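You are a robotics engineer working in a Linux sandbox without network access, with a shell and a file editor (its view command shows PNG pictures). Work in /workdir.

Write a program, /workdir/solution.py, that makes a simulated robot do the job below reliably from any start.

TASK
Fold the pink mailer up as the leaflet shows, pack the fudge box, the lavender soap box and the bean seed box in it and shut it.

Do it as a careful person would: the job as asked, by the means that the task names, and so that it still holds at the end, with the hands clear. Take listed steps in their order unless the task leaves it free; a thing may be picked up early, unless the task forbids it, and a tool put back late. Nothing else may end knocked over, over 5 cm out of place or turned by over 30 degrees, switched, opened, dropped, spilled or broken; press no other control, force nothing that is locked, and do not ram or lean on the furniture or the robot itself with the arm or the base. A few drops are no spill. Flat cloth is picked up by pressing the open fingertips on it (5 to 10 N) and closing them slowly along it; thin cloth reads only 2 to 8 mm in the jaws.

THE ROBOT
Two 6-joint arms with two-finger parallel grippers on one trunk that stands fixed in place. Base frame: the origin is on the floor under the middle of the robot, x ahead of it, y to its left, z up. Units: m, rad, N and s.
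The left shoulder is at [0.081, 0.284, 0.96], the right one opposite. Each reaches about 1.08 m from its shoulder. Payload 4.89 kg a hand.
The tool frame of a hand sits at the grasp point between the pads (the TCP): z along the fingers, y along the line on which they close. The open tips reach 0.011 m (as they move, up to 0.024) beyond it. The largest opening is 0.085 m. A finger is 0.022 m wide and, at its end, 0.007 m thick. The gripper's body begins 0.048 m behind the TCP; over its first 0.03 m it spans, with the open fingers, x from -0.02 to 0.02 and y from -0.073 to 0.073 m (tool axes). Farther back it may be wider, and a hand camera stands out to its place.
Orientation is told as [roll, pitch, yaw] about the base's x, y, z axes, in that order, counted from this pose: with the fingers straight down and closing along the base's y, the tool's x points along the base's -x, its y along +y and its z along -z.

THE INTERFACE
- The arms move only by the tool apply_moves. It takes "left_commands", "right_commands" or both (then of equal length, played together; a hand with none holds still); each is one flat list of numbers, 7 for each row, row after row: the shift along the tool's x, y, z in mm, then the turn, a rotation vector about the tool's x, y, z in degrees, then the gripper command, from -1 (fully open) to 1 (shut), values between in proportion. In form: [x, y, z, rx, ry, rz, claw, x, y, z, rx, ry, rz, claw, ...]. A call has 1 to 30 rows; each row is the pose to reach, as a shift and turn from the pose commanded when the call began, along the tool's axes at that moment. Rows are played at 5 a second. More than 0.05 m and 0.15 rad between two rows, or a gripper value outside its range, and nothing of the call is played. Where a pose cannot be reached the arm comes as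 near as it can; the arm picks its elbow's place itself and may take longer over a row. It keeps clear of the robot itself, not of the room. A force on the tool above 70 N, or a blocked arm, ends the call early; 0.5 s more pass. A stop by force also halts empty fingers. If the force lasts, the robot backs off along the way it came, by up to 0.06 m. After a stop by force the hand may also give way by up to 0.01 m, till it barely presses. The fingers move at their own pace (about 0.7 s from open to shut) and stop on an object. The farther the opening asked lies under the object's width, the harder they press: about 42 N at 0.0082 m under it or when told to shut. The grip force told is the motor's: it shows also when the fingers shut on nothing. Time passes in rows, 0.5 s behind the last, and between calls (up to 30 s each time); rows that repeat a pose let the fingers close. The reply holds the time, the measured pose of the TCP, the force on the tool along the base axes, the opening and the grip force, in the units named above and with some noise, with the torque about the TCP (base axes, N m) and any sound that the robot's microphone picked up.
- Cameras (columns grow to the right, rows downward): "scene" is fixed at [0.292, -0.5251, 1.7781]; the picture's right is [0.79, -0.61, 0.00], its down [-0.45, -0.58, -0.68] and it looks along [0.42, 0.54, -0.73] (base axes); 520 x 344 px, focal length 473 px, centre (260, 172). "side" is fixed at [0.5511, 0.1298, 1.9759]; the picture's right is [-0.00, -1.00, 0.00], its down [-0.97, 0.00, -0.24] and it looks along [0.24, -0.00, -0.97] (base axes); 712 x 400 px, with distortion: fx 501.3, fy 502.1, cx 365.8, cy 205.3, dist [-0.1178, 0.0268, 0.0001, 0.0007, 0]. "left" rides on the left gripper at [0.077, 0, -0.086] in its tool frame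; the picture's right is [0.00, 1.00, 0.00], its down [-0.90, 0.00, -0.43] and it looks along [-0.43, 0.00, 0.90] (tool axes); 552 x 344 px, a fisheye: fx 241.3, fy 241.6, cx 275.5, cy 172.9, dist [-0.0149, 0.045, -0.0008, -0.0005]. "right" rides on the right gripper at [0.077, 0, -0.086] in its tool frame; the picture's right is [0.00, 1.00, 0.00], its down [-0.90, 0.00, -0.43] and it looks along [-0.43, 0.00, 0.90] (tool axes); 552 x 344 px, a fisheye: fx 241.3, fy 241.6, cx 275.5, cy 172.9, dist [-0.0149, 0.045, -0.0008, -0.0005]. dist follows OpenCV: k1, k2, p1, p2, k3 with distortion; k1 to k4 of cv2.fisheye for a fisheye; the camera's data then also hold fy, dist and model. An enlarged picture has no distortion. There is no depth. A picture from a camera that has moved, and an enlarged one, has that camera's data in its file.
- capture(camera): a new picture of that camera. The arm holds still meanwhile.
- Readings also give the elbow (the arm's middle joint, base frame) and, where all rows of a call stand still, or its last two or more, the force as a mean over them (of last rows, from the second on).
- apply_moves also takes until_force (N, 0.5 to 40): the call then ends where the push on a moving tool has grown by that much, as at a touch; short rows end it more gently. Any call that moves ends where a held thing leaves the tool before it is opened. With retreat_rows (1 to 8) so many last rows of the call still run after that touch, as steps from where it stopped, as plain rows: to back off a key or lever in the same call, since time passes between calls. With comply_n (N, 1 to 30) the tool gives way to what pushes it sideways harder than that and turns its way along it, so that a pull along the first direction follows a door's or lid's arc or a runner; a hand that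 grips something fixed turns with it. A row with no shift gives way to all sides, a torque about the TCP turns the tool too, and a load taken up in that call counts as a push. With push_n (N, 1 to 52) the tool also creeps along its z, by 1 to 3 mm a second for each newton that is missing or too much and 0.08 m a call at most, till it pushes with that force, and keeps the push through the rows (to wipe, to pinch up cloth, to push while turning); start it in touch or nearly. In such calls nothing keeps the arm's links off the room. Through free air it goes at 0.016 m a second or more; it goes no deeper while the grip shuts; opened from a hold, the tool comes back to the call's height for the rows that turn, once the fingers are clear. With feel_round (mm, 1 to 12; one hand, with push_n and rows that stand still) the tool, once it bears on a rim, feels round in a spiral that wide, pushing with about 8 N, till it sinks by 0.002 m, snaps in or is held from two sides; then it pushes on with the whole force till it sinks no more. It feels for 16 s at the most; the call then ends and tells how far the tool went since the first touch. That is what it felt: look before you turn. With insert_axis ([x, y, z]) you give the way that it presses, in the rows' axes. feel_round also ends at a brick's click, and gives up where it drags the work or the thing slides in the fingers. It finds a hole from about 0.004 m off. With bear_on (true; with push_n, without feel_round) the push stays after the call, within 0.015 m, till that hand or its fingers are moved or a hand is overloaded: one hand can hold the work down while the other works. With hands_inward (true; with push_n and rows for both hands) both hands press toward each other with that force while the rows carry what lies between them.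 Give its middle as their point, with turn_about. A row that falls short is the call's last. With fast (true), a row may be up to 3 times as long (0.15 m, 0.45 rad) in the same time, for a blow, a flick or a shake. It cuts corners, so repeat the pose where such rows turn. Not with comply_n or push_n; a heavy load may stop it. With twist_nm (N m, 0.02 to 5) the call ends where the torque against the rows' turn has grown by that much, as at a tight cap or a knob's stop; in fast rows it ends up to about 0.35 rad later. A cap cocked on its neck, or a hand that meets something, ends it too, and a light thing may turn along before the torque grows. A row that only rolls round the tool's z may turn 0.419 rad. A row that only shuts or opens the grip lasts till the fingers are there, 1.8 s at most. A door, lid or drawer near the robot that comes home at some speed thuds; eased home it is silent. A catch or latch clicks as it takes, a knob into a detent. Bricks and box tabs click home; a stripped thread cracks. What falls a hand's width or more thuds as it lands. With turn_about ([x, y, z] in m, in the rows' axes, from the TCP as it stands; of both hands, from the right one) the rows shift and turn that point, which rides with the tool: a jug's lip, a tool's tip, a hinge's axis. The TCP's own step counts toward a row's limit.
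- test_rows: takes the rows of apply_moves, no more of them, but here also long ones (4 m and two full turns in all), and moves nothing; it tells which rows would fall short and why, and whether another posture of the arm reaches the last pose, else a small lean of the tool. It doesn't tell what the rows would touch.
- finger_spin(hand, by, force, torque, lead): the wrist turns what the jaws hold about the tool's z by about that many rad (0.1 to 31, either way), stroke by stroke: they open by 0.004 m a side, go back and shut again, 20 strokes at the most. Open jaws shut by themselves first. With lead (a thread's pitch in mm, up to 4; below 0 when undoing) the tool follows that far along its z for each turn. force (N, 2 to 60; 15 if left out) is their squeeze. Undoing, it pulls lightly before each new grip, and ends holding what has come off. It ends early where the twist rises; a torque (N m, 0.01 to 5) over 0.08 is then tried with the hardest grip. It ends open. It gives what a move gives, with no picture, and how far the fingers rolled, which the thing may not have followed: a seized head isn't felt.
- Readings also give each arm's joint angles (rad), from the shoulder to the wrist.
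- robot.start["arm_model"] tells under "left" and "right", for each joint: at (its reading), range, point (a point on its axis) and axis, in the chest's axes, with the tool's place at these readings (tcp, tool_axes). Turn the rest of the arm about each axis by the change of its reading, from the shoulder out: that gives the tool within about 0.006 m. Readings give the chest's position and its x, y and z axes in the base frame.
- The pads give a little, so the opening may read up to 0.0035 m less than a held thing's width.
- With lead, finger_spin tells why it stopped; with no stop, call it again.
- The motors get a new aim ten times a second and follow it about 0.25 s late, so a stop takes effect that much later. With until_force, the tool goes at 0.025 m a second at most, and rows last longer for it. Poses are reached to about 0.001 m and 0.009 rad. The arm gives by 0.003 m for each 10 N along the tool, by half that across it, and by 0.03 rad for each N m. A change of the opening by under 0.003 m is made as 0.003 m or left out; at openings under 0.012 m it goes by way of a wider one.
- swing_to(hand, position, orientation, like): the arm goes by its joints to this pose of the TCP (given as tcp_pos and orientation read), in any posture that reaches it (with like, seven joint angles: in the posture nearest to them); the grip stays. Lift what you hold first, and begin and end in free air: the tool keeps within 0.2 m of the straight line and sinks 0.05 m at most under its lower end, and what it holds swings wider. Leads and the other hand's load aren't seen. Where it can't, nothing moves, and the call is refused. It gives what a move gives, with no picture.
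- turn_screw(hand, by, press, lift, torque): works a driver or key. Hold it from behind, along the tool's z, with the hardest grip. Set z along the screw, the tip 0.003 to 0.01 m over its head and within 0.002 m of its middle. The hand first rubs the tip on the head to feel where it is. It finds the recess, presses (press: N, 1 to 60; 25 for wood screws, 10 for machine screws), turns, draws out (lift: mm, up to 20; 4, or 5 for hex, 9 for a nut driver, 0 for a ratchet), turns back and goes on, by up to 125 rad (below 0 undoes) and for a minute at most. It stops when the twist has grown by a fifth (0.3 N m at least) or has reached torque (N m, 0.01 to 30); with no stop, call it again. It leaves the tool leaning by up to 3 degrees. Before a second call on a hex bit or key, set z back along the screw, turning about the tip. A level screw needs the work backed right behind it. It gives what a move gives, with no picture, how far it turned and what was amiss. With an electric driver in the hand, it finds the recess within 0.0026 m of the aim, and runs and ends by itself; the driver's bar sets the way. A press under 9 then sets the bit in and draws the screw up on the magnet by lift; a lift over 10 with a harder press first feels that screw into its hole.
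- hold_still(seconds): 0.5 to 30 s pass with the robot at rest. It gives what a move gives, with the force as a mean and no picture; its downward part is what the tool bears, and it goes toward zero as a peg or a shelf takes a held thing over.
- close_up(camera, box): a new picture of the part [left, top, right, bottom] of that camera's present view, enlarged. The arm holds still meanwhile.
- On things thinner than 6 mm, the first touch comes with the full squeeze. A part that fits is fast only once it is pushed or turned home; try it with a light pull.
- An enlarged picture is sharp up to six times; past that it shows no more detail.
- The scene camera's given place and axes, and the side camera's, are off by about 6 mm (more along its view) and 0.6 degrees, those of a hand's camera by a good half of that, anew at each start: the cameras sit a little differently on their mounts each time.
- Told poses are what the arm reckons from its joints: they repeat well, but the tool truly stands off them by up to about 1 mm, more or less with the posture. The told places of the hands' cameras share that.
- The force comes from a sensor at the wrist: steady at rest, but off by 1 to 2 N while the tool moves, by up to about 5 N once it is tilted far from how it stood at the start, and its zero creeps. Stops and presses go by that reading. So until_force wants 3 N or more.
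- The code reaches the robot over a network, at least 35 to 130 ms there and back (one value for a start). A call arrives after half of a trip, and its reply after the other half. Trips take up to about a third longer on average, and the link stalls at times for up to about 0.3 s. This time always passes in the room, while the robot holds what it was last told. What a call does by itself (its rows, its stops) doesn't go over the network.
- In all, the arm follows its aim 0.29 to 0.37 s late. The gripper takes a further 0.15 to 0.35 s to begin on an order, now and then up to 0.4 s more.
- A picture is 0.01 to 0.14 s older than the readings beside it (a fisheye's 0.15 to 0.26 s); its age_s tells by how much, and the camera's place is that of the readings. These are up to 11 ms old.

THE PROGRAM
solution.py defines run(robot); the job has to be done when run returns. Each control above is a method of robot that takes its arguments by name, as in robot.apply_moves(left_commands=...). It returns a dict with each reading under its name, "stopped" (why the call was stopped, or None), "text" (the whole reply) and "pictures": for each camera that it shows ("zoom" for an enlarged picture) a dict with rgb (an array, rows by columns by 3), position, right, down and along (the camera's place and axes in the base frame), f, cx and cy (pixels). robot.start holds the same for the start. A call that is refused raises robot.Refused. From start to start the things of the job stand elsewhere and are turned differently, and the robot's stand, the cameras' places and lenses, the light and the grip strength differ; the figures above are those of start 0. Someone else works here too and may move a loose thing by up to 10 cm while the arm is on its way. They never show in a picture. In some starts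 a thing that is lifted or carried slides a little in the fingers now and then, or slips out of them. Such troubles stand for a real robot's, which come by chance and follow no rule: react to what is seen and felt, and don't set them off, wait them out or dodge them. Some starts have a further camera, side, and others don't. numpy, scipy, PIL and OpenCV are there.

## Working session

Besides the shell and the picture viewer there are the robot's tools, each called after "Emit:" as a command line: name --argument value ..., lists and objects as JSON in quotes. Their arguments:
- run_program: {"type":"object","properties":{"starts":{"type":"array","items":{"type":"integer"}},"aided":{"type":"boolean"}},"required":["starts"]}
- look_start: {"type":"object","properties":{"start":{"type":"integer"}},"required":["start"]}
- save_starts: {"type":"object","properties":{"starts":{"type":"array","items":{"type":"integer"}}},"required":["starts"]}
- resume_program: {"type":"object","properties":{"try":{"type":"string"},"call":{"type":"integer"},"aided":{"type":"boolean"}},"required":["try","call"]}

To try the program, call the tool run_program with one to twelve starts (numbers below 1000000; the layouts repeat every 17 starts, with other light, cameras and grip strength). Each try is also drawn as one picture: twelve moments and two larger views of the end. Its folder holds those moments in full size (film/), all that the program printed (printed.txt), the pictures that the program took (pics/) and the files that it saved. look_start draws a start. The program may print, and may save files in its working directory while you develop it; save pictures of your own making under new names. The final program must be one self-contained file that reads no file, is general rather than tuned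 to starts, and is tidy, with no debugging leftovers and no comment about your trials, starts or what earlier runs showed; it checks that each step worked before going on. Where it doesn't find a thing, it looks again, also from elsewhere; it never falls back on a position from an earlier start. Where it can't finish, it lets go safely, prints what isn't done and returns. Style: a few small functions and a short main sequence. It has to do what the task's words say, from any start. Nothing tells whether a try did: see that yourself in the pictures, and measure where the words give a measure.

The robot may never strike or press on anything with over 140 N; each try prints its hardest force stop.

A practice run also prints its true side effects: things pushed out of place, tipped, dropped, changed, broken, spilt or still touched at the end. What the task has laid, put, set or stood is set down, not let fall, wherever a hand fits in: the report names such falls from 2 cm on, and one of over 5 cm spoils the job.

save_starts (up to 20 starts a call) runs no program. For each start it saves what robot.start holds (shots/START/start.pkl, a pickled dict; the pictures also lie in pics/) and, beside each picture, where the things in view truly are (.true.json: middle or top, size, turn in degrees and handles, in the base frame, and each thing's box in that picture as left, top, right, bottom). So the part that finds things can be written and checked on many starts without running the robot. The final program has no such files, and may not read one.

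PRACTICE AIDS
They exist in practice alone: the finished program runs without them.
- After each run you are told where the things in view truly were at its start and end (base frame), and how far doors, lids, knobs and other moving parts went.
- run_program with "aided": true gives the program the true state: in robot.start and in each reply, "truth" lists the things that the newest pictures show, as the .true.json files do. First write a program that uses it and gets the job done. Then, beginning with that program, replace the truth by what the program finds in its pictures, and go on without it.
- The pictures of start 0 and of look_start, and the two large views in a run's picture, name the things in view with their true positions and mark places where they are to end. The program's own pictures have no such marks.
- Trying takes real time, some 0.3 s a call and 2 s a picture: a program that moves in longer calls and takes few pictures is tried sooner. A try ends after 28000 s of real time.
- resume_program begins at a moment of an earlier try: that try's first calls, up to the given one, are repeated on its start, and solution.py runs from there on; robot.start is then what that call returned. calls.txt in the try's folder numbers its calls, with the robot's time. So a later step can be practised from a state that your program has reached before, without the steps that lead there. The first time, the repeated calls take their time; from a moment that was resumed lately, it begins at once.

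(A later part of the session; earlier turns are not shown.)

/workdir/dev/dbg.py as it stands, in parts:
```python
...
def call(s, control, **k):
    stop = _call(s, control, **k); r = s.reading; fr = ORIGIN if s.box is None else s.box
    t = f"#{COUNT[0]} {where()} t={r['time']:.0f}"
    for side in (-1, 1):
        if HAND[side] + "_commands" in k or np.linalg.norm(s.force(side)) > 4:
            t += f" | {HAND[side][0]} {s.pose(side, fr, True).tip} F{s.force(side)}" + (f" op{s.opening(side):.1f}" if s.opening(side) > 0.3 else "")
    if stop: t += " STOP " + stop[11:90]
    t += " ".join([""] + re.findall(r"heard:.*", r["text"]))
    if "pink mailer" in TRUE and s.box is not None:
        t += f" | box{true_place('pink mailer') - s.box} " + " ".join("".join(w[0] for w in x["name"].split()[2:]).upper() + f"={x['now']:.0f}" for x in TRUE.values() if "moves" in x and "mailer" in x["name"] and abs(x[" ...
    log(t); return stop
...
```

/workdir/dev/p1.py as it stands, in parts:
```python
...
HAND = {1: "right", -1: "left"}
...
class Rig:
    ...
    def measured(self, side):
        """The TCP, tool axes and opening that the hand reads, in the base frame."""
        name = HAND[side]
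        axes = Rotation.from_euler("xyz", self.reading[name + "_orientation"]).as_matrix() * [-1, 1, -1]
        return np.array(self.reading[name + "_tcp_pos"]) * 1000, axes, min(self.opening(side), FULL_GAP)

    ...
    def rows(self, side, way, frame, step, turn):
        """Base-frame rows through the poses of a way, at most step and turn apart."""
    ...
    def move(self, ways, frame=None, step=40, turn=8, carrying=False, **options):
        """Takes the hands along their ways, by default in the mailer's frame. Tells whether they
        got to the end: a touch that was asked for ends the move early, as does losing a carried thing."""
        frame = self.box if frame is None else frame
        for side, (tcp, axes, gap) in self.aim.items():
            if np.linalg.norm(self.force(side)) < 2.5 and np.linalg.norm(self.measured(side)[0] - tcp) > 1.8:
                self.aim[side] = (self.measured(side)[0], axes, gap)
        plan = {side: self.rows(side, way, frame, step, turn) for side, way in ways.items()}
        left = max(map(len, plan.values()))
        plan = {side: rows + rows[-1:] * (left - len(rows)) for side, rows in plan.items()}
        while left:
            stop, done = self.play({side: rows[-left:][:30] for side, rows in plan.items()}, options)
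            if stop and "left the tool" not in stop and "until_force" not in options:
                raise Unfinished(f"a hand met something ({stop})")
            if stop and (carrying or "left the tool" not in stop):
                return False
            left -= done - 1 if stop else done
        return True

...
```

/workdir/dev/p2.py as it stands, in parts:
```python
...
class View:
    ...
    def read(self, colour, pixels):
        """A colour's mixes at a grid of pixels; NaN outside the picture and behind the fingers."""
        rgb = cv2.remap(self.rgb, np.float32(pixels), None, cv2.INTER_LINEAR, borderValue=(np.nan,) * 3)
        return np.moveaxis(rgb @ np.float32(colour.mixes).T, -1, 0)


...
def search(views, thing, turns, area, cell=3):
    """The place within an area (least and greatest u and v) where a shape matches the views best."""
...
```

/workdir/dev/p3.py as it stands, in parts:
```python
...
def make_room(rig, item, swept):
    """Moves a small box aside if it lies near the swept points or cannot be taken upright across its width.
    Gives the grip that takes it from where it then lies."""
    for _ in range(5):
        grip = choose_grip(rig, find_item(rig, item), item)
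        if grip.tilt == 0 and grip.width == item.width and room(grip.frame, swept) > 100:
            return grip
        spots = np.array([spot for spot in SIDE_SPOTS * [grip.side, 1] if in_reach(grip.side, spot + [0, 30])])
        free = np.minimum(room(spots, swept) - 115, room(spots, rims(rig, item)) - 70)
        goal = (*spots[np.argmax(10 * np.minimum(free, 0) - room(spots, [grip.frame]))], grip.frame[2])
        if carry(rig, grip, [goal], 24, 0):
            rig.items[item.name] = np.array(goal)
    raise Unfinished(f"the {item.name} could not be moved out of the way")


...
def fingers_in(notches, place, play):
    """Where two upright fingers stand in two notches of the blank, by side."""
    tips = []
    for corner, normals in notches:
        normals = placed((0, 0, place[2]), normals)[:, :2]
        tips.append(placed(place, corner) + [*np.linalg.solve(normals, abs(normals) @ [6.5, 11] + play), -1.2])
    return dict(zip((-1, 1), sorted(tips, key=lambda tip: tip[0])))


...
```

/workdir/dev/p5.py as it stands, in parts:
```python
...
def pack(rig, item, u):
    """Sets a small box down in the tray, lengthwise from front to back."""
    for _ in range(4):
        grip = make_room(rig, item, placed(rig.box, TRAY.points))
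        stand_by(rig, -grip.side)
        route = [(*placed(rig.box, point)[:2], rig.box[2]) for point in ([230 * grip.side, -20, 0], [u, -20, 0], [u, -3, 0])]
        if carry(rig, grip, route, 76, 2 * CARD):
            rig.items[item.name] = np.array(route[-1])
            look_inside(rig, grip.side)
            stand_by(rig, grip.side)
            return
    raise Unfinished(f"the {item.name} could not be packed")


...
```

View /workdir/my/m.png

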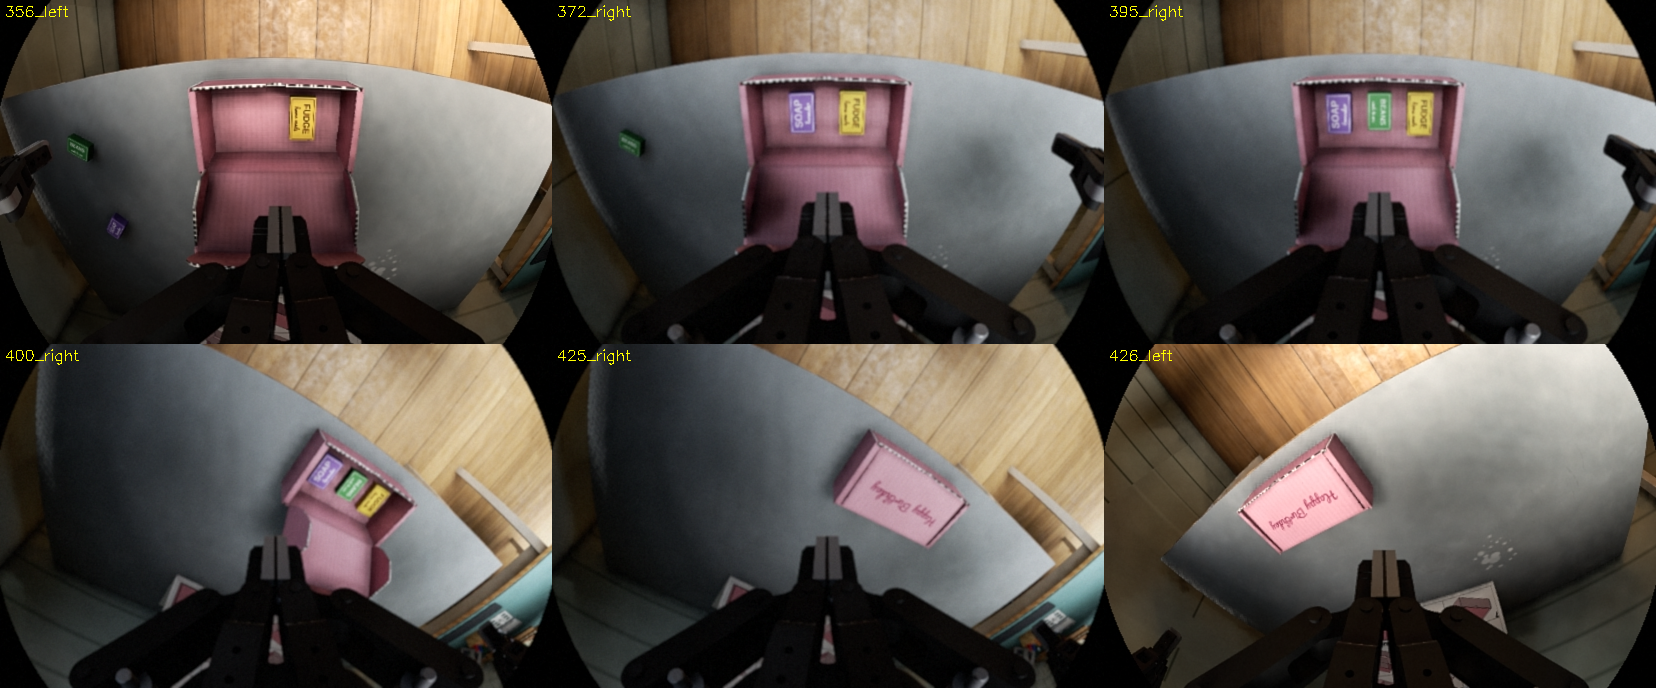

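```bash
cd /workdir; cat /tmp/v1.py; cat dev/mk; grep -E "slide|SEE" runs/035_start8/log.txt | grep -v STATE | cut -c1-175 | sed -n '12,48p'
```

```text
import sys,time; sys.path.insert(0,'/tmp'); sys.path.insert(0,'/workdir/dev')
from col import truth,pickle,json,np,cv2
ns={}; [exec(open(f'/workdir/dev/{f}.py').read(),ns) for f in('p1','p2','p2b')]; globals().update({k:v for k,v in ns.items() if k[0]!='_'})
np.set_printoptions(precision=1,suppress=True,linewidth=200)
def load(f):
    c=json.load(open(f+'.json')); c['rgb']=cv2.imread(f+'.png')[...,::-1].copy(); return c
def tp(t,item=False): return np.array([-t['centre'][1]*1000,t['centre'][0]*1000,wrap(t['yaw']+(0 if item else 90))])
class R: pass
def newrig(s=9):
    r=R(); r.start=pickle.load(open(f'/workdir/shots/{s}/start.pkl','rb')); return Rig(r)
if __name__=='__main__':
    rig=newrig(); views=[View(rig,-1,load('/workdir/runs/028_start9/pics/016_left')),View(rig,1,load('/workdir/runs/028_start9/pics/017_right'))]
    t=time.time(); p=search(views,BLANK,range(0,360,4)); print(p,time.time()-t); print(refine(rig,views,BLANK,p),time.time()-t); print(refine(rig,views,BLANK,p,True),rig.mount,time.time()-t)
    T=truth(9)
    for it in ITEMS:
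        p=search(views,it.shape,range(0,180,10)); print(p,refine(rig,views,it.shape,p),tp(T[it.name],1),time.time()-t)
#!/bin/bash
cd /workdir/dev; cat "$@" > ../solution.py; python3 -m py_compile ../solution.py
   SEE find_item:410<make_room bean seed box [319.5 910.1 129.1] agree 1.00 err [ 0.5 -1.9  0.1]
#68 slide:576<bring_to_edge t=98 | l [162.2 -73.6 108.5] F[ 0.4 -0.3 -0.2] | r [-104.7  223.5  109.1] F[ 0.1 -0.1 -0.5] | box[-0.5  0.2 -0. ] 
#69 slide:577<bring_to_edge t=100 | l [161.4 -72.3  23. ] F[0.4 0.1 0.6] | r [-104.9  223.5   23.7] F[ 0.1 -0.2 -0.3] | box[-0.5  0.2 -0. ] 
#70 slide:578<bring_to_edge t=102 | l [161.3 -72.4   2.4] F[ 0.2  0.  -0.5] | r [-104.6  224.5    3.5] F[ 0.  -0.5  0.3] | box[-0.5  0.2 -0. ] 
#71 slide:579<bring_to_edge t=103 | l [162.1 -72.8  -0.2] F[ 0.2 -0.4  2.4] | r [-104.7  224.6   -0.1] F[-0.3  0.3  0.7] | box[-0.5  0.2 -0. ] 
#72 slide:580<bring_to_edge t=110 | l [224.3 -50.1   0. ] F[-1.9  0.   3. ] | r [-148.5   80.5    2. ] F[ 0.8 -3.5  6.6] | box[-62.5  27.2  21. ] 
#73 slide:580<bring_to_edge t=113 | l [198.1  43.   -0.7] F[ 0.  -0.4 -0.3] | r [-187.5   -9.8    2.2] F[ 2.6 -3.5  8.5] | box[-55.5  15.2  47. ] 
#74 slide:581<bring_to_edge t=114 | l [201.6  43.5  -0.6] F[ 0.2  0.4 -0.1] | r [-188.9  -11.3    2.1] F[-0.7 -4.2  7.9] | box[-55.5  17.2  47. ] 
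#75 rise:192<slide t=116 | l [201.3  43.7 110.1] F[ 0.1  0.1 -0.1] | r [-164.    12.6  110.1] F[0.  0.4 0. ] | box[-55.5  17.2  47. ] 
   SEE find_mailer:396<bring_to_edge pink mailer [-43.6 794.7 -86.2] agree 0.87 err [ 1.4 -0.3 -0.2]
#81 slide:576<bring_to_edge t=123 | l [160.3 -67.9 109.3] F[ 0.3 -0.6  0.4] | r [-102.3  224.3  109.5] F[-0.5  0.1 -0.7] | box[-1.4  0.3  0.2] 
#82 slide:577<bring_to_edge t=124 | l [160.  -68.   23.1] F[ 0.2 -0.3  0.8] | r [-103.   224.2   23.9] F[ 0.  -0.3  0.3] | box[-1.4  0.3  0.2] 
#83 slide:578<bring_to_edge t=126 | l [159.8 -68.1   3.2] F[ 0.5 -0.1  0.2] | r [-103.   224.1    3.4] F[0.4 0.2 0.1] | box[-1.4  0.3  0.2] 
#84 slide:579<bring_to_edge t=127 | l [159.8 -68.2   0. ] F[-0.4 -0.8  2.6] | r [-103.   224.2   -0.4] F[-0.2  0.6  0. ] | box[-1.4  0.3  0.2] 
#85 slide:580<bring_to_edge t=131 | l [186.9 -63.4  -0.5] F[-0.1  0.   0.1] | r [-113.2  183.8    1.6] F[ 1.6 -1.8  4.2] | box[-17.4 -21.7   7.2] 
#86 slide:581<bring_to_edge t=132 | l [189.2 -65.6  -1. ] F[ 0.2 -0.2 -0.2] | r [-116.3  183.9    1.7] F[-0.6 -3.   5. ] | box[-17.4 -19.7   8.2] 
#87 rise:192<slide t=133 | l [189.5 -65.1 109.7] F[0.6 0.  0. ] | r [-82.9 182.5 110. ] F[-0.2 -0.3 -1.1] | box[-17.4 -19.7   8.2] 
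   SEE find_mailer:396<bring_to_edge pink mailer [-59.5 775.3 -78.3] agree 0.99 err [ 1.5  0.3 -0.3]
#93 slide:576<bring_to_edge t=140 | l [-161.   -69.5  108.8] F[ 0.1 -0.9  0.4] | r [161.6  69.6 110. ] F[ 0.3 -0.2  0. ] | box[-1.5 -0.3  0.3] 
#94 slide:577<bring_to_edge t=142 | l [-161.2  -69.6   22.2] F[-0.3 -0.3  0.4] | r [161.3  69.2  24. ] F[0.  0.3 0. ] | box[-1.5 -0.3  0.3] 
#95 slide:578<bring_to_edge t=143 | l [-160.9  -69.3    2.1] F[-0.2 -0.2  0.5] | r [161.5  69.2   3.8] F[-0.1 -0.1  0.2] | box[-1.5 -0.3  0.3] 
#96 slide:579<bring_to_edge t=144 | l [-161.1  -69.5    0. ] F[ 0.1 -1.   3.3] | r [161.6  69.4  -0.2] F[ 0.2 -0.2  0. ] | box[-1.5 -0.3  0.3] 
#97 slide:580<bring_to_edge t=151 | l [ -50.5 -147.9   -0.1] F[0.3 1.8 2.4] | r [106.4 163.5   2.3] F[-3.6 -1.7  7.2] | box[ 25.5 -19.3  33.3] 
#98 slide:580<bring_to_edge t=156 | l [  91.  -130.3   -0.1] F[-1.3  0.4  1.4] | r [ 20.3 198.    2.1] F[ 0.7 -4.   8.4] | box[35.5 34.7 41.3] 
#99 slide:581<bring_to_edge t=157 | l [  93.1 -132.3   -0.3] F[0.7 1.1 2.5] | r [ 18.  199.8   2.2] F[-1.9 -4.4  8.4] | box[36.5 36.7 41.3] 
#100 rise:192<slide t=159 | l [  92.6 -133.1  110.1] F[ 0.1  0.1 -0.4] | r [ 18.1 201.1 110.4] F[-0.2 -0.1 -0.3] | box[36.5 36.7 41.3] 
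   SEE find_mailer:396<bring_to_edge pink mailer [  2.2 736.9  -0.1] agree 0.23 err [ 25.2 -75.1  36.9]
   SEE survey:377<find_mailer pink mailer [-22.1 812.  -37.1] agree 0.99 err [ 0.9 -0.  -0.1]
   SEE find_mailer:396<bring_to_edge pink mailer [-21.9 812.5 -37.2] agree 0.99 err [ 1.1  0.5 -0.2]
#114 slide:576<bring_to_edge t=172 | l [-160.9  -73.1  109.4] F[ 0.4 -0.5  0.1] | r [160.1  71.7 109.6] F[-0.2  0.   0.4] | box[-1.1 -0.5  0.2] 
#115 slide:577<bring_to_edge t=173 | l [-161.3  -72.9   23.5] F[ 0.5 -0.5  0.1] | r [159.6  71.8  23.4] F[-0.6  0.4  0. ] | box[-1.1 -0.5  0.2] 
#116 slide:578<bring_to_edge t=174 | l [-161.6  -73.1    2.3] F[0.2 0.  0.3] | r [159.6  72.    3.1] F[ 0.1  0.1 -0.3] | box[-1.1 -0.5  0.2] 
#117 slide:579<bring_to_edge t=176 | l [-161.3  -73.2   -0.2] F[ 0.2 -0.6  2.2] | r [159.8  71.9  -0.6] F[-0.3  0.1 -0.2] | box[-1.1 -0.5  0.2] 
#118 slide:580<bring_to_edge t=182 | l [ -58.8 -204.4   -0.1] F[-2.   1.2  3.5] | r [135.8  84.    1.7] F[ 0.9 -0.2  5.8] | box[ -5.1 -70.5  26.2] 
#119 slide:580<bring_to_edge t=184 | l [ -26.  -212.6    0. ] F[-7.6 -2.1  3.2] | r [136.2  85.1   1.9] F[3.  1.8 5.9] | box[  5.9 -86.5  33.2] 
#120 slide:581<bring_to_edge t=185 | l [ -24.9 -213.8   -0.1] F[0.  1.7 2.7] | r [136.   85.5   1.9] F[-0.5 -3.3  7. ] | box[  6.9 -87.5  33.2] 
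#121 rise:192<slide t=186 | l [ -25.1 -214.   109.8] F[ 0.1  0.  -0.1] | r [136.7  86.2 109.5] F[-0.4  0.4 -0.7] | box[  6.9 -87.5  33.2] 
```

```bash
cd /workdir; for s in 17 10 8 15; do grep -E "feel:.*STOP" runs/035_start$s/log.txt | cut -c1-95 | head -2; grep -m1 ^STATE runs/035_start$s/log.txt | cut -c1-90; grep "slide:579" runs/035_start$s/log.txt | cut -c1-135|head -3;  grep "slide:580" runs/035_start$s/log.txt | cut -c1-155|head -4; done
```

```text
#15 feel:443<feel_table t=21 | r [ 565.7 -242.3   -0. ] F[ 0.2 -1.2  1.5] STOP row 11 (right ha
#18 feel:443<feel_table t=28 | l [-328.6  -31.1    0.1] F[-0.2  0.2  0.4] STOP row 10 (left han
STATE make_room 22 {"floor": [0.0, 0.0, 740.3333403282734], "edge": 621.099782049627, "box
#58 slide:579<bring_to_edge t=94 | l [-157.1   72.3    0.1] F[ 0.2 -0.3  1.1] | r [157.3 -72.1  -0.7] F[ 0.2 -0.8  1.8] | box[-2.1 -0.7
#71 slide:579<bring_to_edge t=114 | l [-155.9   71.8   -0.2] F[-0.3 -0.1  2.4] | r [157.7 -71.8  -0.7] F[ 0.1 -1.4  2.8] | box[-1.  -0.
#83 slide:579<bring_to_edge t=129 | l [-154.2   71.7   -0.2] F[-0.3 -0.1  2.7] | r [155.3  70.5  -0.6] F[ 0.2 -0.9  2.2] | box[-1.3 -0.
#59 slide:580<bring_to_edge t=100 | l [-23.7  -4.2   2.4] F[ 0.5 -4.   7.7] | r [ 251.9 -194.7   -0.6] F[1.6 0.  2.6] | box[120.9 -50.7  -1.3] 
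#60 slide:580<bring_to_edge t=101 | l [-20.6   4.3   2.9] F[-0.2 -4.3  8.1] | r [ 245.7 -197.7   -0.6] F[2.1 0.6 2.9] | box[120.9 -45.7  -2.3] 
#72 slide:580<bring_to_edge t=117 | l [-129.2   70.6   -0.2] F[-1.2 -3.4  5.2] | r [ 143.1 -122.7   -0.7] F[2.1 0.5 2.4] | box[ 12.  -22.2 -10.2] 
#84 slide:580<bring_to_edge t=132 | l [-151.4  -12.8   -0.3] F[-0.1  1.9  2.5] | r [151.9 -18.5  -0.7] F[0.7 1.3 3.3] | box[  0.7 -82.2  -1.1] 
#14 feel:443<feel_table t=19 | r [317.7 182.1   0.2] F[-0.6 -0.2  2.2] STOP row 10 (right hand)
#17 feel:443<feel_table t=27 | l [-420.5  220.3    0.7] F[0.  0.3 1.4] STOP row 10 (left hand):
STATE make_room 21 {"floor": [0.0, 0.0, 740.733297949189], "edge": 570.2515666887292, "box
#39 slide:579<bring_to_edge t=66 | l [-155.1   71.5    0.1] F[-0.3 -1.   3. ] | r [155.1 -70.6  -0.4] F[-0.1  0.1  3.2] | box[ 0.3 -0.7
#51 slide:579<bring_to_edge t=83 | l [-155.    71.8   -0.1] F[ 0.4 -0.1  1.5] | r [154.9  72.   -0.4] F[0.  0.4 2.2] | box[0.6 0.5 0. ]
#40 slide:580<bring_to_edge t=70 | l [-137.7   21.3   -0.2] F[-0.8 -2.4  3.7] | r [ 159.9 -129.4   -0.6] F[2.9 3.1 6.4] | box[ 14.3 -51.7  -2. ] 
#52 slide:580<bring_to_edge t=86 | l [-151.7  -12.5   -0.3] F[-0.3  2.   3.5] | r [151.6 -16.5  -0.5] F[-0.4  2.8  4.8] | box[  1.6 -81.5  -1. ] 
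#31 feel:443<feel_table t=33 | r [-418.1  225.2   -0.6] F[-0.4 -0.6  1.5] STOP row 10 (right ha
#34 feel:443<feel_table t=40 | l [ 210.  -448.3    0.2] F[-0.4 -0.3  1.3] STOP row 10 (left han
STATE make_room 38 {"floor": [0.0, 0.0, 740.0832676782459], "edge": 620.1273499120099, "bo
#71 slide:579<bring_to_edge t=103 | l [162.1 -72.8  -0.2] F[ 0.2 -0.4  2.4] | r [-104.7  224.6   -0.1] F[-0.3  0.3  0.7] | box[-0.5  0.
#84 slide:579<bring_to_edge t=127 | l [159.8 -68.2   0. ] F[-0.4 -0.8  2.6] | r [-103.   224.2   -0.4] F[-0.2  0.6  0. ] | box[-1.4  0.
#96 slide:579<bring_to_edge t=144 | l [-161.1  -69.5    0. ] F[ 0.1 -1.   3.3] | r [161.6  69.4  -0.2] F[ 0.2 -0.2  0. ] | box[-1.5 -0.
#72 slide:580<bring_to_edge t=110 | l [224.3 -50.1   0. ] F[-1.9  0.   3. ] | r [-148.5   80.5    2. ] F[ 0.8 -3.5  6.6] | box[-62.5  27.2  21. ] 
#73 slide:580<bring_to_edge t=113 | l [198.1  43.   -0.7] F[ 0.  -0.4 -0.3] | r [-187.5   -9.8    2.2] F[ 2.6 -3.5  8.5] | box[-55.5  15.2  47. ] 
#85 slide:580<bring_to_edge t=131 | l [186.9 -63.4  -0.5] F[-0.1  0.   0.1] | r [-113.2  183.8    1.6] F[ 1.6 -1.8  4.2] | box[-17.4 -21.7   7.2] 
#97 slide:580<bring_to_edge t=151 | l [ -50.5 -147.9   -0.1] F[0.3 1.8 2.4] | r [106.4 163.5   2.3] F[-3.6 -1.7  7.2] | box[ 25.5 -19.3  33.3] 
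#15 feel:443<feel_table t=19 | r [-493.1  303.5   -0.2] F[-0.7  0.1  1.7] STOP row 10 (right ha
#18 feel:443<feel_table t=27 | l [ 138.4 -279.8   -0.5] F[ 0.1 -0.4  1.7] STOP row 10 (left han
STATE make_room 22 {"floor": [0.0, 0.0, 739.9332434614732], "edge": 569.8515670761963, "bo
#54 slide:579<bring_to_edge t=83 | l [160.7 -71.6  -0.5] F[-0.2 -0.7  2.6] | r [-104.1  225.4   -0.5] F[0.  0.1 2.4] | box[-0.1  0.6 -0
#67 slide:579<bring_to_edge t=110 | l [-162.1  -68.6   -0.5] F[-0.2 -0.6  2.3] | r [162.4  69.9  -0. ] F[-0.6  0.1  2. ] | box[-0.4  0.
#80 slide:579<bring_to_edge t=134 | l [-154.8   72.3   -0.4] F[-0.3 -0.8  2.9] | r [156.   70.7  -0.4] F[0.1 0.2 2.3] | box[ 0.1  1.  -
#55 slide:580<bring_to_edge t=90 | l [193.4  79.4  -0.2] F[-1.5  1.3  2.6] | r [-162.5  244.1   -0.2] F[ 1.1 -1.8  3.8] | box[ 42.9 -71.4  20.3] 
#56 slide:580<bring_to_edge t=96 | l [142.  228.9  -1.5] F[-1.3 -3.  -0.2] | r [-218.5   72.8   -0.3] F[1.9 1.2 2.9] | box[ 52.9 -95.4  69.3] ROW=-3 RFE=-3
#68 slide:580<bring_to_edge t=116 | l [ -60.4 -147.2   -0. ] F[-0.6  1.7  3.1] | r [101.2 167.7  -0.2] F[-0.5 -2.4  3.2] | box[ 19.6 -12.6  35.1] 
#69 slide:580<bring_to_edge t=121 | l [  61.4 -149.1   -0.3] F[-10.5  -3.    4.8] | r [ 43.7 191.6  -0.3] F[5.8 2.7 2.9] | box[ 39.6 -28.6  65.1] 
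```

```bash
cd /workdir; python3 - <<'E'
import re
p='dev/p1.py'; s=open(p).read()
s=s.replace('''        row = re.search(r"row (\\d+)", stop or "")
''','''        row = re.search(r"row (\\d+)", stop or "")
        if stop:
            self.aim = {side: (*self.measured(side)[:2], before[side][2]) for side in HAND}
''')
s=s.replace('''        plan = {side: rows + rows[-1:] * (left - len(rows)) for side, rows in plan.items()}
        while left:
''','''        plan = {side: rows + rows[-1:] * (left - len(rows)) for side, rows in plan.items()}
        resting = {side: [self.aim[side]] * left for side in HAND}
        while left:
''')
s=s.replace('''            left -= done - 1 if stop else done
''','''            if stop:
                plan = {**resting, **plan}
            left -= done - 1 if stop else done
''')
open(p,'w').write(s)
p='dev/p3.py'; s=open(p).read()
s=s.replace("play), -1.2])","play), -2.8])")
s=s.replace("    for _ in range(5):\n        grip = choose_grip","    for _ in range(8):\n        grip = choose_grip")
open(p,'w').write(s)
p='dev/p5.py'; s=open(p).read()
s=s.replace('''    for _ in range(4):
        grip = make_room''','''    for _ in range(8):
        grip = make_room''')
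open(p,'w').write(s)
p='dev/dbg.py'; s=open(p).read()
s=s.replace('stop[11:90]','stop[11:150].replace("the held thing left the tool; the commanded pose is now the measured one","LEFT")')
open(p,'w').write(s)
E
dev/all dbg.py
```

```text
(no output)
```

Emit:
run_program --starts '[18,19,20,21,22,23,24,26,28,29]' --aided true

```text
start 18: the program ran to its end; ended at 327 s after 149 calls; force stops 0; side effects: gift mailer is still touched; picture: runs/036_start18/film.png
truly, at the start (base frame, m): pink mailer middle [0.789, 0.048, 0.741], turned -12.0 degrees; fudge box middle [0.64, 0.233, 0.749], turned 59.0 degrees; pink mailer inside top [0.79, 0.052, 0.743], turned -12.0 degrees; lavender soap box middle [0.636, -0.174, 0.749], turned 110.0 degrees; bean seed box middle [0.854, -0.325, 0.749], turned -14.0 degrees; pink mailer left lid wing middle [0.718, 0.237, 0.741], turned to 0.0 degrees (shut 90.0, open 0.0); pink mailer left back ear middle [0.691, 0.155, 0.741], turned to 0.0 degrees (shut 90.0, open 0.0); pink mailer left front ear middle [0.655, -0.009, 0.741], turned to -0.0 degrees (shut 90.0, open 0.0); pink mailer left inner wall middle [0.595, 0.09, 0.741], turned to 0.0 degrees (shut 90.0, open 0.0); pink mailer left wall top middle [0.628, 0.083, 0.741], turned to 0.0 degrees (shut 90.0, open 0.0); pink mailer left outer wall middle [0.662, 0.076, 0.741], turned to -0.0 degrees (shut 90.0, open 0.0); pink mailer lid middle [0.826, 0.213, 0.741], turned to -0.0 degrees (shut 90.0, open 0.0); pink mailer front wall middle [0.771, -0.035, 0.741], turned to 0.0 degrees (shut 90.0, open 0.0); pink mailer tuck flap middle [0.843, 0.292, 0.741], turned to -0.0 degrees (shut 90.0, open 0.0); pink mailer back wall middle [0.808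, 0.132, 0.741], turned to -0.0 degrees (shut 90.0, open 0.0)
truly, at the end (base frame, m): pink mailer middle [0.601, 0.015, 0.741], turned -89.0 degrees; fudge box middle [0.689, 0.458, 0.749], turned 59.0 degrees; pink mailer inside top [0.605, 0.015, 0.743], turned -89.0 degrees; lavender soap box middle [0.692, -0.363, 0.749], turned 109.0 degrees; bean seed box middle [0.854, -0.325, 0.749], turned -14.0 degrees; pink mailer right outer wall middle [0.602, -0.115, 0.742], turned to 0.0 degrees (shut 90.0, open 0.0); pink mailer right front ear middle [0.566, -0.081, 0.775], turned to 88.1 degrees (shut 90.0, open 0.0); pink mailer right wall top middle [0.603, -0.15, 0.742], turned to 0.0 degrees (shut 90.0, open 0.0); pink mailer front wall middle [0.542, 0.015, 0.772], turned to 80.0 degrees (shut 90.0, open 0.0); pink mailer back wall middle [0.661, 0.016, 0.773], turned to 78.7 degrees (shut 90.0, open 0.0); pink mailer right inner wall middle [0.603, -0.184, 0.742], turned to -0.0 degrees (shut 90.0, open 0.0); pink mailer right back ear middle [0.639, -0.083, 0.776], turned to 81.3 degrees (shut 90.0, open 0.0); pink mailer left front ear middle [0.564, 0.112, 0.775], turned to 84.6 degrees (shut 90.0, open 0.0); pink mailer left back ear middle [0.637, 0.113, 0.776], turned to 83.3 degrees (shut 90.0, open 0.0); pink mailer left outer wall middle [0.6, 0.145, 0.741], turned to 0.1 degrees (shut 90.0, open 0.0); pink mailer lid middle [0.678, 0.016, 0.855], turned to -0.2 degrees (shut 90.0, open 0.0)
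truly, parts that move: pink mailer left lid wing turns from 90 (shut) to 0 (open) degrees: 0 at the start, 0 to 0 on the way, 0 at the end; pink mailer left back ear turns from 90 (shut) to 0 (open) degrees: 0 at the start, -23.9 to 144.7 on the way, 83.3 at the end; pink mailer left front ear turns from 90 (shut) to 0 (open) degrees: -0 at the start, -19.1 to 152.2 on the way, 84.6 at the end; pink mailer left inner wall turns from 90 (shut) to 0 (open) degrees: 0 at the start, -0.1 to 0 on the way, -0.1 at the end; pink mailer left wall top turns from 90 (shut) to 0 (open) degrees: 0 at the start, 0 to 0.1 on the way, 0 at the end; pink mailer left outer wall turns from 90 (shut) to 0 (open) degrees: -0 at the start, -0.4 to 0.1 on the way, 0.1 at the end; pink mailer lid turns from 90 (shut) to 0 (open) degrees: -0 at the start, -10.5 to 7.1 on the way, -0.2 at the end; pink mailer front wall turns from 90 (shut) to 0 (open) degrees: 0 at the start, -1.2 to 143.3 on the way, 80 at the end
Stopped: the right ear did not fold. Not done: folding the tray, folding the lid's flaps, packing, shutting the lid.

start 19: the program ran to its end; ended at 210 s after 118 calls; force stops 0; side effects: gift mailer is still touched; picture: runs/036_start19/film.png
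truly, at the start (base frame, m): pink mailer middle [0.802, 0.104, 0.741], turned 43.0 degrees; fudge box middle [0.764, 0.496, 0.749], turned 164.0 degrees; pink mailer inside top [0.799, 0.107, 0.743], turned 43.0 degrees; lavender soap box middle [0.893, -0.162, 0.749], turned 142.0 degrees; bean seed box middle [0.885, -0.088, 0.749], turned 5.0 degrees; pink mailer tuck flap middle [0.633, 0.288, 0.741], turned to -0.0 degrees (shut 90.0, open 0.0); pink mailer lid middle [0.687, 0.229, 0.741], turned to -0.0 degrees (shut 90.0, open 0.0); pink mailer left lid wing middle [0.606, 0.154, 0.741], turned to 0.0 degrees (shut 90.0, open 0.0); pink mailer right lid wing middle [0.769, 0.303, 0.741], turned to 0.0 degrees (shut 90.0, open 0.0); pink mailer back wall middle [0.744, 0.167, 0.741], turned to -0.0 degrees (shut 90.0, open 0.0); pink mailer left back ear middle [0.658, 0.085, 0.741], turned to 0.0 degrees (shut 90.0, open 0.0); pink mailer left inner wall middle [0.655, -0.031, 0.741], turned to 0.0 degrees (shut 90.0, open 0.0); pink mailer right back ear middle [0.833, 0.246, 0.741], turned to 0.0 degrees (shut 90.0, open 0.0); pink mailer left wall top middle [0.681, -0.008, 0.741], turned to 0.0 degrees (shut 90.0, open 0.0); pink mailer left front ear middle [0.772, -0.038, 0.741], turned to -0.0 degrees (shut 90.0, open 0.0); pink mailer left outer wall middle [0.706, 0.016, 0.741], turned to -0.0 degrees (shut 90.0, open 0.0)
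truly, at the end (base frame, m): pink mailer middle [0.597, 0.013, 0.741], turned -90.0 degrees; fudge box middle [0.764, 0.496, 0.749], turned 164.0 degrees; pink mailer inside top [0.601, 0.013, 0.743], turned -90.0 degrees; lavender soap box middle [0.89, -0.319, 0.749], turned 142.0 degrees; bean seed box middle [0.79, -0.339, 0.749], turned 5.0 degrees; pink mailer front wall middle [0.512, 0.013, 0.741], turned to -0.9 degrees (shut 90.0, open 0.0); pink mailer back wall middle [0.662, 0.014, 0.771], turned to 69.9 degrees (shut 90.0, open 0.0); pink mailer tuck flap middle [0.715, 0.014, 0.927], turned to 1.5 degrees (shut 90.0, open 0.0); pink mailer right lid wing middle [0.69, -0.096, 0.851], turned to 1.1 degrees (shut 90.0, open 0.0); pink mailer lid middle [0.69, 0.014, 0.85], turned to 1.2 degrees (shut 90.0, open 0.0); pink mailer right outer wall middle [0.598, -0.117, 0.742], turned to 0.2 degrees (shut 90.0, open 0.0); pink mailer left outer wall middle [0.597, 0.143, 0.741], turned to 0.0 degrees (shut 90.0, open 0.0); pink mailer right front ear middle [0.514, -0.106, 0.741], turned to 1.2 degrees (shut 90.0, open 0.0); pink mailer left front ear middle [0.513, 0.132, 0.74], turned to -1.9 degrees (shut 90.0, open 0.0); pink mailer right back ear middle [0.662, -0.105, 0.77], turned to 0.3 degrees (shut 90.0, open 0.0); pink mailer left back ear middle [0.661, 0.132, 0.77], turned to 0.3 degrees (shut 90.0, open 0.0)
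truly, parts that move: pink mailer tuck flap turns from 90 (shut) to 0 (open) degrees: -0 at the start, -0 to 6.2 on the way, 1.5 at the end; pink mailer lid turns from 90 (shut) to 0 (open) degrees: -0 at the start, -5.1 to 7.1 on the way, 1.2 at the end; pink mailer left lid wing turns from 90 (shut) to 0 (open) degrees: 0 at the start, 0 to 0 on the way, 0 at the end; pink mailer right lid wing turns from 90 (shut) to 0 (open) degrees: 0 at the start, -3 to 1.3 on the way, 1.1 at the end; pink mailer back wall turns from 90 (shut) to 0 (open) degrees: -0 at the start, -8.9 to 128.6 on the way, 69.9 at the end; pink mailer left back ear turns from 90 (shut) to 0 (open) degrees: 0 at the start, 0 to 0.9 on the way, 0.3 at the end; pink mailer left inner wall turns from 90 (shut) to 0 (open) degrees: 0 at the start, -0.4 to 1.3 on the way, 1.1 at the end; pink mailer right back ear turns from 90 (shut) to 0 (open) degrees: 0 at the start, 0 to 0.6 on the way, 0.3 at the end
Stopped: the back wall did not fold. Not done: folding the tray, folding the lid's flaps, packing, shutting the lid.

start 20: the program ran to its end; ended at 775 s after 368 calls; force stops 0; side effects: none; picture: runs/036_start20/film.png
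truly, at the start (base frame, m): pink mailer middle [0.796, 0.007, 0.741], turned 83.0 degrees; fudge box middle [0.794, 0.326, 0.749], turned -117.0 degrees; pink mailer inside top [0.792, 0.008, 0.743], turned 83.0 degrees; lavender soap box middle [0.971, -0.239, 0.749], turned -95.0 degrees; bean seed box middle [0.724, -0.289, 0.749], turned 96.0 degrees; pink mailer left lid wing middle [0.615, -0.083, 0.741], turned to 0.0 degrees (shut 90.0, open 0.0); pink mailer right lid wing middle [0.64, 0.136, 0.741], turned to 0.0 degrees (shut 90.0, open 0.0); pink mailer left back ear middle [0.699, -0.101, 0.741], turned to 0.0 degrees (shut 90.0, open 0.0); pink mailer tuck flap middle [0.548, 0.036, 0.741], turned to -0.0 degrees (shut 90.0, open 0.0); pink mailer left inner wall middle [0.774, -0.191, 0.741], turned to 0.0 degrees (shut 90.0, open 0.0); pink mailer left wall top middle [0.778, -0.157, 0.741], turned to 0.0 degrees (shut 90.0, open 0.0); pink mailer lid middle [0.628, 0.027, 0.741], turned to -0.0 degrees (shut 90.0, open 0.0); pink mailer left outer wall middle [0.782, -0.122, 0.741], turned to -0.0 degrees (shut 90.0, open 0.0); pink mailer right back ear middle [0.726, 0.135, 0.741], turned to 0.0 degrees (shut 90.0, open 0.0); pink mailer back wall middle [0.711, 0.017, 0.741], turned to -0.0 degrees (shut 90.0, open 0.0); pink mailer left front ear middle [0.867, -0.12, 0.741], turned to -0.0 degrees (shut 90.0, open 0.0)
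truly, at the end (base frame, m): pink mailer middle [0.705, 0.013, 0.741], turned -89.0 degrees; fudge box middle [0.701, 0.069, 0.752], turned -178.0 degrees; pink mailer inside top [0.709, 0.013, 0.743], turned -89.0 degrees; lavender soap box middle [0.699, -0.04, 0.752], turned 179.0 degrees; bean seed box middle [0.698, 0.014, 0.752], turned 1.0 degrees; pink mailer right wall top middle [0.706, -0.082, 0.805], turned to 81.1 degrees (shut 90.0, open 0.0); pink mailer left wall top middle [0.704, 0.108, 0.805], turned to 81.7 degrees (shut 90.0, open 0.0); pink mailer right lid wing middle [0.707, -0.07, 0.78], turned to 100.1 degrees (shut 90.0, open 0.0); pink mailer left lid wing middle [0.705, 0.096, 0.78], turned to 101.1 degrees (shut 90.0, open 0.0); pink mailer right front ear middle [0.676, -0.082, 0.772], turned to 89.5 degrees (shut 90.0, open 0.0); pink mailer right outer wall middle [0.706, -0.085, 0.773], turned to 89.6 degrees (shut 90.0, open 0.0); pink mailer left outer wall middle [0.704, 0.112, 0.773], turned to 89.6 degrees (shut 90.0, open 0.0); pink mailer right inner wall middle [0.706, -0.078, 0.775], turned to 98.2 degrees (shut 90.0, open 0.0); pink mailer left front ear middle [0.674, 0.108, 0.772], turned to 89.5 degrees (shut 90.0, open 0.0); pink mailer left inner wall middle [0.704, 0.105, 0.775], turned to 97.6 degrees (shut 90.0, open 0.0); pink mailer left back ear middle [0.734, 0.109, 0.771], turned to 89.5 degrees (shut 90.0, open 0.0)
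truly, parts that move: pink mailer left lid wing turns from 90 (shut) to 0 (open) degrees: 0 at the start, 0 to 172 on the way, 101.1 at the end; pink mailer right lid wing turns from 90 (shut) to 0 (open) degrees: 0 at the start, 0 to 170.3 on the way, 100.1 at the end; pink mailer left back ear turns from 90 (shut) to 0 (open) degrees: 0 at the start, -24.7 to 146.1 on the way, 89.5 at the end; pink mailer tuck flap turns from 90 (shut) to 0 (open) degrees: -0 at the start, -0.1 to 115.2 on the way, 88.4 at the end; pink mailer left inner wall turns from 90 (shut) to 0 (open) degrees: 0 at the start, -0.4 to 107.6 on the way, 97.6 at the end; pink mailer left wall top turns from 90 (shut) to 0 (open) degrees: 0 at the start, -0.6 to 99.5 on the way, 81.7 at the end; pink mailer lid turns from 90 (shut) to 0 (open) degrees: -0 at the start, -46.5 to 91.2 on the way, 91.2 at the end; pink mailer left outer wall turns from 90 (shut) to 0 (open) degrees: -0 at the start, -1.3 to 90.4 on the way, 89.6 at the end

start 21: the program ran to its end; ended at 641 s after 329 calls; force stops 0; side effects: none; picture: runs/036_start21/film.png
truly, at the start (base frame, m): pink mailer middle [0.726, 0.084, 0.741], turned -127.0 degrees; fudge box middle [0.909, 0.363, 0.749], turned -40.0 degrees; pink mailer inside top [0.729, 0.081, 0.743], turned -127.0 degrees; lavender soap box middle [0.793, -0.363, 0.749], turned 120.0 degrees; bean seed box middle [0.803, -0.252, 0.749], turned 175.0 degrees; pink mailer left front ear middle [0.731, 0.229, 0.741], turned to -0.0 degrees (shut 90.0, open 0.0); pink mailer front wall middle [0.658, 0.135, 0.741], turned to 0.0 degrees (shut 90.0, open 0.0); pink mailer left outer wall middle [0.805, 0.187, 0.741], turned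 to -0.0 degrees (shut 90.0, open 0.0); pink mailer left wall top middle [0.826, 0.215, 0.741], turned to 0.0 degrees (shut 90.0, open 0.0); pink mailer right lid wing middle [0.795, -0.107, 0.741], turned to 0.0 degrees (shut 90.0, open 0.0); pink mailer left inner wall middle [0.846, 0.243, 0.741], turned to 0.0 degrees (shut 90.0, open 0.0); pink mailer right inner wall middle [0.606, -0.075, 0.741], turned to 0.0 degrees (shut 90.0, open 0.0); pink mailer right back ear middle [0.722, -0.062, 0.741], turned to 0.0 degrees (shut 90.0, open 0.0); pink mailer right wall top middle [0.627, -0.048, 0.741], turned to 0.0 degrees (shut 90.0, open 0.0); pink mailer left back ear middle [0.865, 0.128, 0.741], turned to 0.0 degrees (shut 90.0, open 0.0); pink mailer right front ear middle [0.588, 0.04, 0.741], turned to -0.0 degrees (shut 90.0, open 0.0)
truly, at the end (base frame, m): pink mailer middle [0.654, 0.015, 0.741], turned -90.0 degrees; fudge box middle [0.649, 0.07, 0.752], turned 1.0 degrees; pink mailer inside top [0.658, 0.015, 0.743], turned -90.0 degrees; lavender soap box middle [0.651, -0.039, 0.752], turned 179.0 degrees; bean seed box middle [0.651, 0.016, 0.752], turned -180.0 degrees; pink mailer tuck flap middle [0.735, 0.016, 0.922], turned to 60.9 degrees (shut 90.0, open 0.0); pink mailer left lid wing middle [0.709, 0.098, 0.862], turned to 101.3 degrees (shut 90.0, open 0.0); pink mailer right lid wing middle [0.71, -0.067, 0.862], turned to 100.1 degrees (shut 90.0, open 0.0); pink mailer lid middle [0.73, 0.016, 0.852], turned to -24.1 degrees (shut 90.0, open 0.0); pink mailer left wall top middle [0.654, 0.111, 0.805], turned to 81.3 degrees (shut 90.0, open 0.0); pink mailer right wall top middle [0.655, -0.08, 0.805], turned to 81.0 degrees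 (shut 90.0, open 0.0); pink mailer left inner wall middle [0.654, 0.107, 0.775], turned to 98.0 degrees (shut 90.0, open 0.0); pink mailer left outer wall middle [0.654, 0.114, 0.773], turned to 89.6 degrees (shut 90.0, open 0.0); pink mailer left front ear middle [0.623, 0.11, 0.772], turned to 89.5 degrees (shut 90.0, open 0.0); pink mailer left back ear middle [0.684, 0.111, 0.772], turned to 89.5 degrees (shut 90.0, open 0.0); pink mailer right outer wall middle [0.655, -0.083, 0.773], turned to 89.6 degrees (shut 90.0, open 0.0)
truly, parts that move: pink mailer left front ear turns from 90 (shut) to 0 (open) degrees: -0 at the start, -20.2 to 153.2 on the way, 89.5 at the end; pink mailer front wall turns from 90 (shut) to 0 (open) degrees: 0 at the start, -1 to 143.7 on the way, 89.6 at the end; pink mailer left outer wall turns from 90 (shut) to 0 (open) degrees: -0 at the start, -0 to 90.4 on the way, 89.6 at the end; pink mailer left wall top turns from 90 (shut) to 0 (open) degrees: 0 at the start, 0 to 99.4 on the way, 81.3 at the end; pink mailer right lid wing turns from 90 (shut) to 0 (open) degrees: 0 at the start, 0 to 170.7 on the way, 100.1 at the end; pink mailer left inner wall turns from 90 (shut) to 0 (open) degrees: 0 at the start, 0 to 109.3 on the way, 98 at the end; pink mailer right inner wall turns from 90 (shut) to 0 (open) degrees: 0 at the start, 0 to 109.3 on the way, 98.2 at the end; pink mailer right back ear turns from 90 (shut) to 0 (open) degrees: 0 at the start, -23.9 to 142.4 on the way, 89.5 at the end
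Stopped: the mailer is not to be seen from close by. Not done: shutting the lid.

start 22: the program ran to its end; ended at 250 s after 128 calls; force stops 0; side effects: gift mailer is still touched; picture: runs/036_start22/film.png
truly, at the start (base frame, m): pink mailer middle [0.744, -0.07, 0.741], turned -80.0 degrees; fudge box middle [0.905, 0.176, 0.749], turned -52.0 degrees; pink mailer inside top [0.748, -0.07, 0.743], turned -80.0 degrees; lavender soap box middle [0.916, -0.317, 0.749], turned 104.0 degrees; bean seed box middle [0.971, -0.228, 0.749], turned -163.0 degrees; pink mailer left inner wall middle [0.708, 0.125, 0.741], turned to 0.0 degrees (shut 90.0, open 0.0); pink mailer left wall top middle [0.714, 0.092, 0.741], turned to 0.0 degrees (shut 90.0, open 0.0); pink mailer left outer wall middle [0.721, 0.057, 0.741], turned to -0.0 degrees (shut 90.0, open 0.0); pink mailer left front ear middle [0.64, 0.031, 0.741], turned to -0.0 degrees (shut 90.0, open 0.0); pink mailer left back ear middle [0.805, 0.061, 0.741], turned to 0.0 degrees (shut 90.0, open 0.0); pink mailer right front ear middle [0.682, -0.202, 0.741], turned to -0.0 degrees (shut 90.0, open 0.0); pink mailer left lid wing middle [0.891, 0.068, 0.741], turned to 0.0 degrees (shut 90.0, open 0.0); pink mailer right inner wall middle [0.78, -0.266, 0.741], turned to 0.0 degrees (shut 90.0, open 0.0); pink mailer right wall top middle [0.773, -0.233, 0.741], turned to 0.0 degrees (shut 90.0, open 0.0); pink mailer right outer wall middle [0.767, -0.198, 0.741], turned to -0.0 degrees (shut 90.0, open 0.0); pink mailer front wall middle [0.66, -0.086, 0.741], turned to 0.0 degrees (shut 90.0, open 0.0)
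truly, at the end (base frame, m): pink mailer middle [0.599, 0.014, 0.741], turned -90.0 degrees; fudge box middle [0.91, 0.281, 0.749], turned -51.0 degrees; pink mailer inside top [0.603, 0.014, 0.743], turned -90.0 degrees; lavender soap box middle [0.93, -0.36, 0.749], turned 104.0 degrees; bean seed box middle [0.849, -0.4, 0.749], turned -162.0 degrees; pink mailer left outer wall middle [0.599, 0.144, 0.742], turned to 0.0 degrees (shut 90.0, open 0.0); pink mailer left wall top middle [0.599, 0.179, 0.742], turned to 0.0 degrees (shut 90.0, open 0.0); pink mailer left back ear middle [0.635, 0.112, 0.775], turned to 82.7 degrees (shut 90.0, open 0.0); pink mailer front wall middle [0.542, 0.014, 0.773], turned to 85.4 degrees (shut 90.0, open 0.0); pink mailer back wall middle [0.659, 0.014, 0.773], turned to 79.9 degrees (shut 90.0, open 0.0); pink mailer left inner wall middle [0.599, 0.213, 0.742], turned to 0.0 degrees (shut 90.0, open 0.0); pink mailer left front ear middle [0.539, 0.133, 0.771], turned to -8.1 degrees (shut 90.0, open 0.0); pink mailer left lid wing middle [0.673, 0.124, 0.855], turned to 0.0 degrees (shut 90.0, open 0.0); pink mailer right outer wall middle [0.599, -0.116, 0.741], turned to 0.0 degrees (shut 90.0, open 0.0); pink mailer right front ear middle [0.539, -0.104, 0.771], turned to -8.1 degrees (shut 90.0, open 0.0); pink mailer right back ear middle [0.663, -0.104, 0.77], turned to -11.2 degrees (shut 90.0, open 0.0)
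truly, parts that move: pink mailer left inner wall turns from 90 (shut) to 0 (open) degrees: 0 at the start, 0 to 0 on the way, 0 at the end; pink mailer left wall top turns from 90 (shut) to 0 (open) degrees: 0 at the start, 0 to 0 on the way, 0 at the end; pink mailer left outer wall turns from 90 (shut) to 0 (open) degrees: -0 at the start, -0 to 0.1 on the way, 0 at the end; pink mailer left front ear turns from 90 (shut) to 0 (open) degrees: -0 at the start, -20.2 to -0 on the way, -8.1 at the end; pink mailer left back ear turns from 90 (shut) to 0 (open) degrees: 0 at the start, -25 to 145.5 on the way, 82.7 at the end; pink mailer right front ear turns from 90 (shut) to 0 (open) degrees: -0 at the start, -20.2 to -0 on the way, -8.1 at the end; pink mailer left lid wing turns from 90 (shut) to 0 (open) degrees: 0 at the start, 0 to 0 on the way, 0 at the end; pink mailer right inner wall turns from 90 (shut) to 0 (open) degrees: 0 at the start, 0 to 0 on the way, 0 at the end
Stopped: the left ear did not fold. Not done: folding the tray, folding the lid's flaps, packing, shutting the lid.

start 23: the program ran to its end; ended at 690 s after 344 calls; force stops 0; side effects: none; picture: runs/036_start23/film.png
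truly, at the start (base frame, m): pink mailer middle [0.703, 0.12, 0.741], turned -73.0 degrees; fudge box middle [0.811, 0.396, 0.749], turned -71.0 degrees; pink mailer inside top [0.706, 0.121, 0.743], turned -73.0 degrees; lavender soap box middle [0.755, -0.171, 0.749], turned -41.0 degrees; bean seed box middle [0.924, -0.137, 0.749], turned -178.0 degrees; pink mailer left inner wall middle [0.644, 0.311, 0.741], turned to 0.0 degrees (shut 90.0, open 0.0); pink mailer left wall top middle [0.654, 0.278, 0.741], turned to 0.0 degrees (shut 90.0, open 0.0); pink mailer left outer wall middle [0.664, 0.245, 0.741], turned to -0.0 degrees (shut 90.0, open 0.0); pink mailer left back ear middle [0.748, 0.259, 0.741], turned to 0.0 degrees (shut 90.0, open 0.0); pink mailer left front ear middle [0.587, 0.209, 0.741], turned to -0.0 degrees (shut 90.0, open 0.0); pink mailer left lid wing middle [0.832, 0.276, 0.741], turned to 0.0 degrees (shut 90.0, open 0.0); pink mailer right front ear middle [0.657, -0.018, 0.741], turned to -0.0 degrees (shut 90.0, open 0.0); pink mailer back wall middle [0.784, 0.146, 0.741], turned to -0.0 degrees (shut 90.0, open 0.0); pink mailer front wall middle [0.621, 0.095, 0.741], turned to 0.0 degrees (shut 90.0, open 0.0); pink mailer right wall top middle [0.751, -0.037, 0.741], turned to 0.0 degrees (shut 90.0, open 0.0); pink mailer right inner wall middle [0.761, -0.07, 0.741], turned to 0.0 degrees (shut 90.0, open 0.0)
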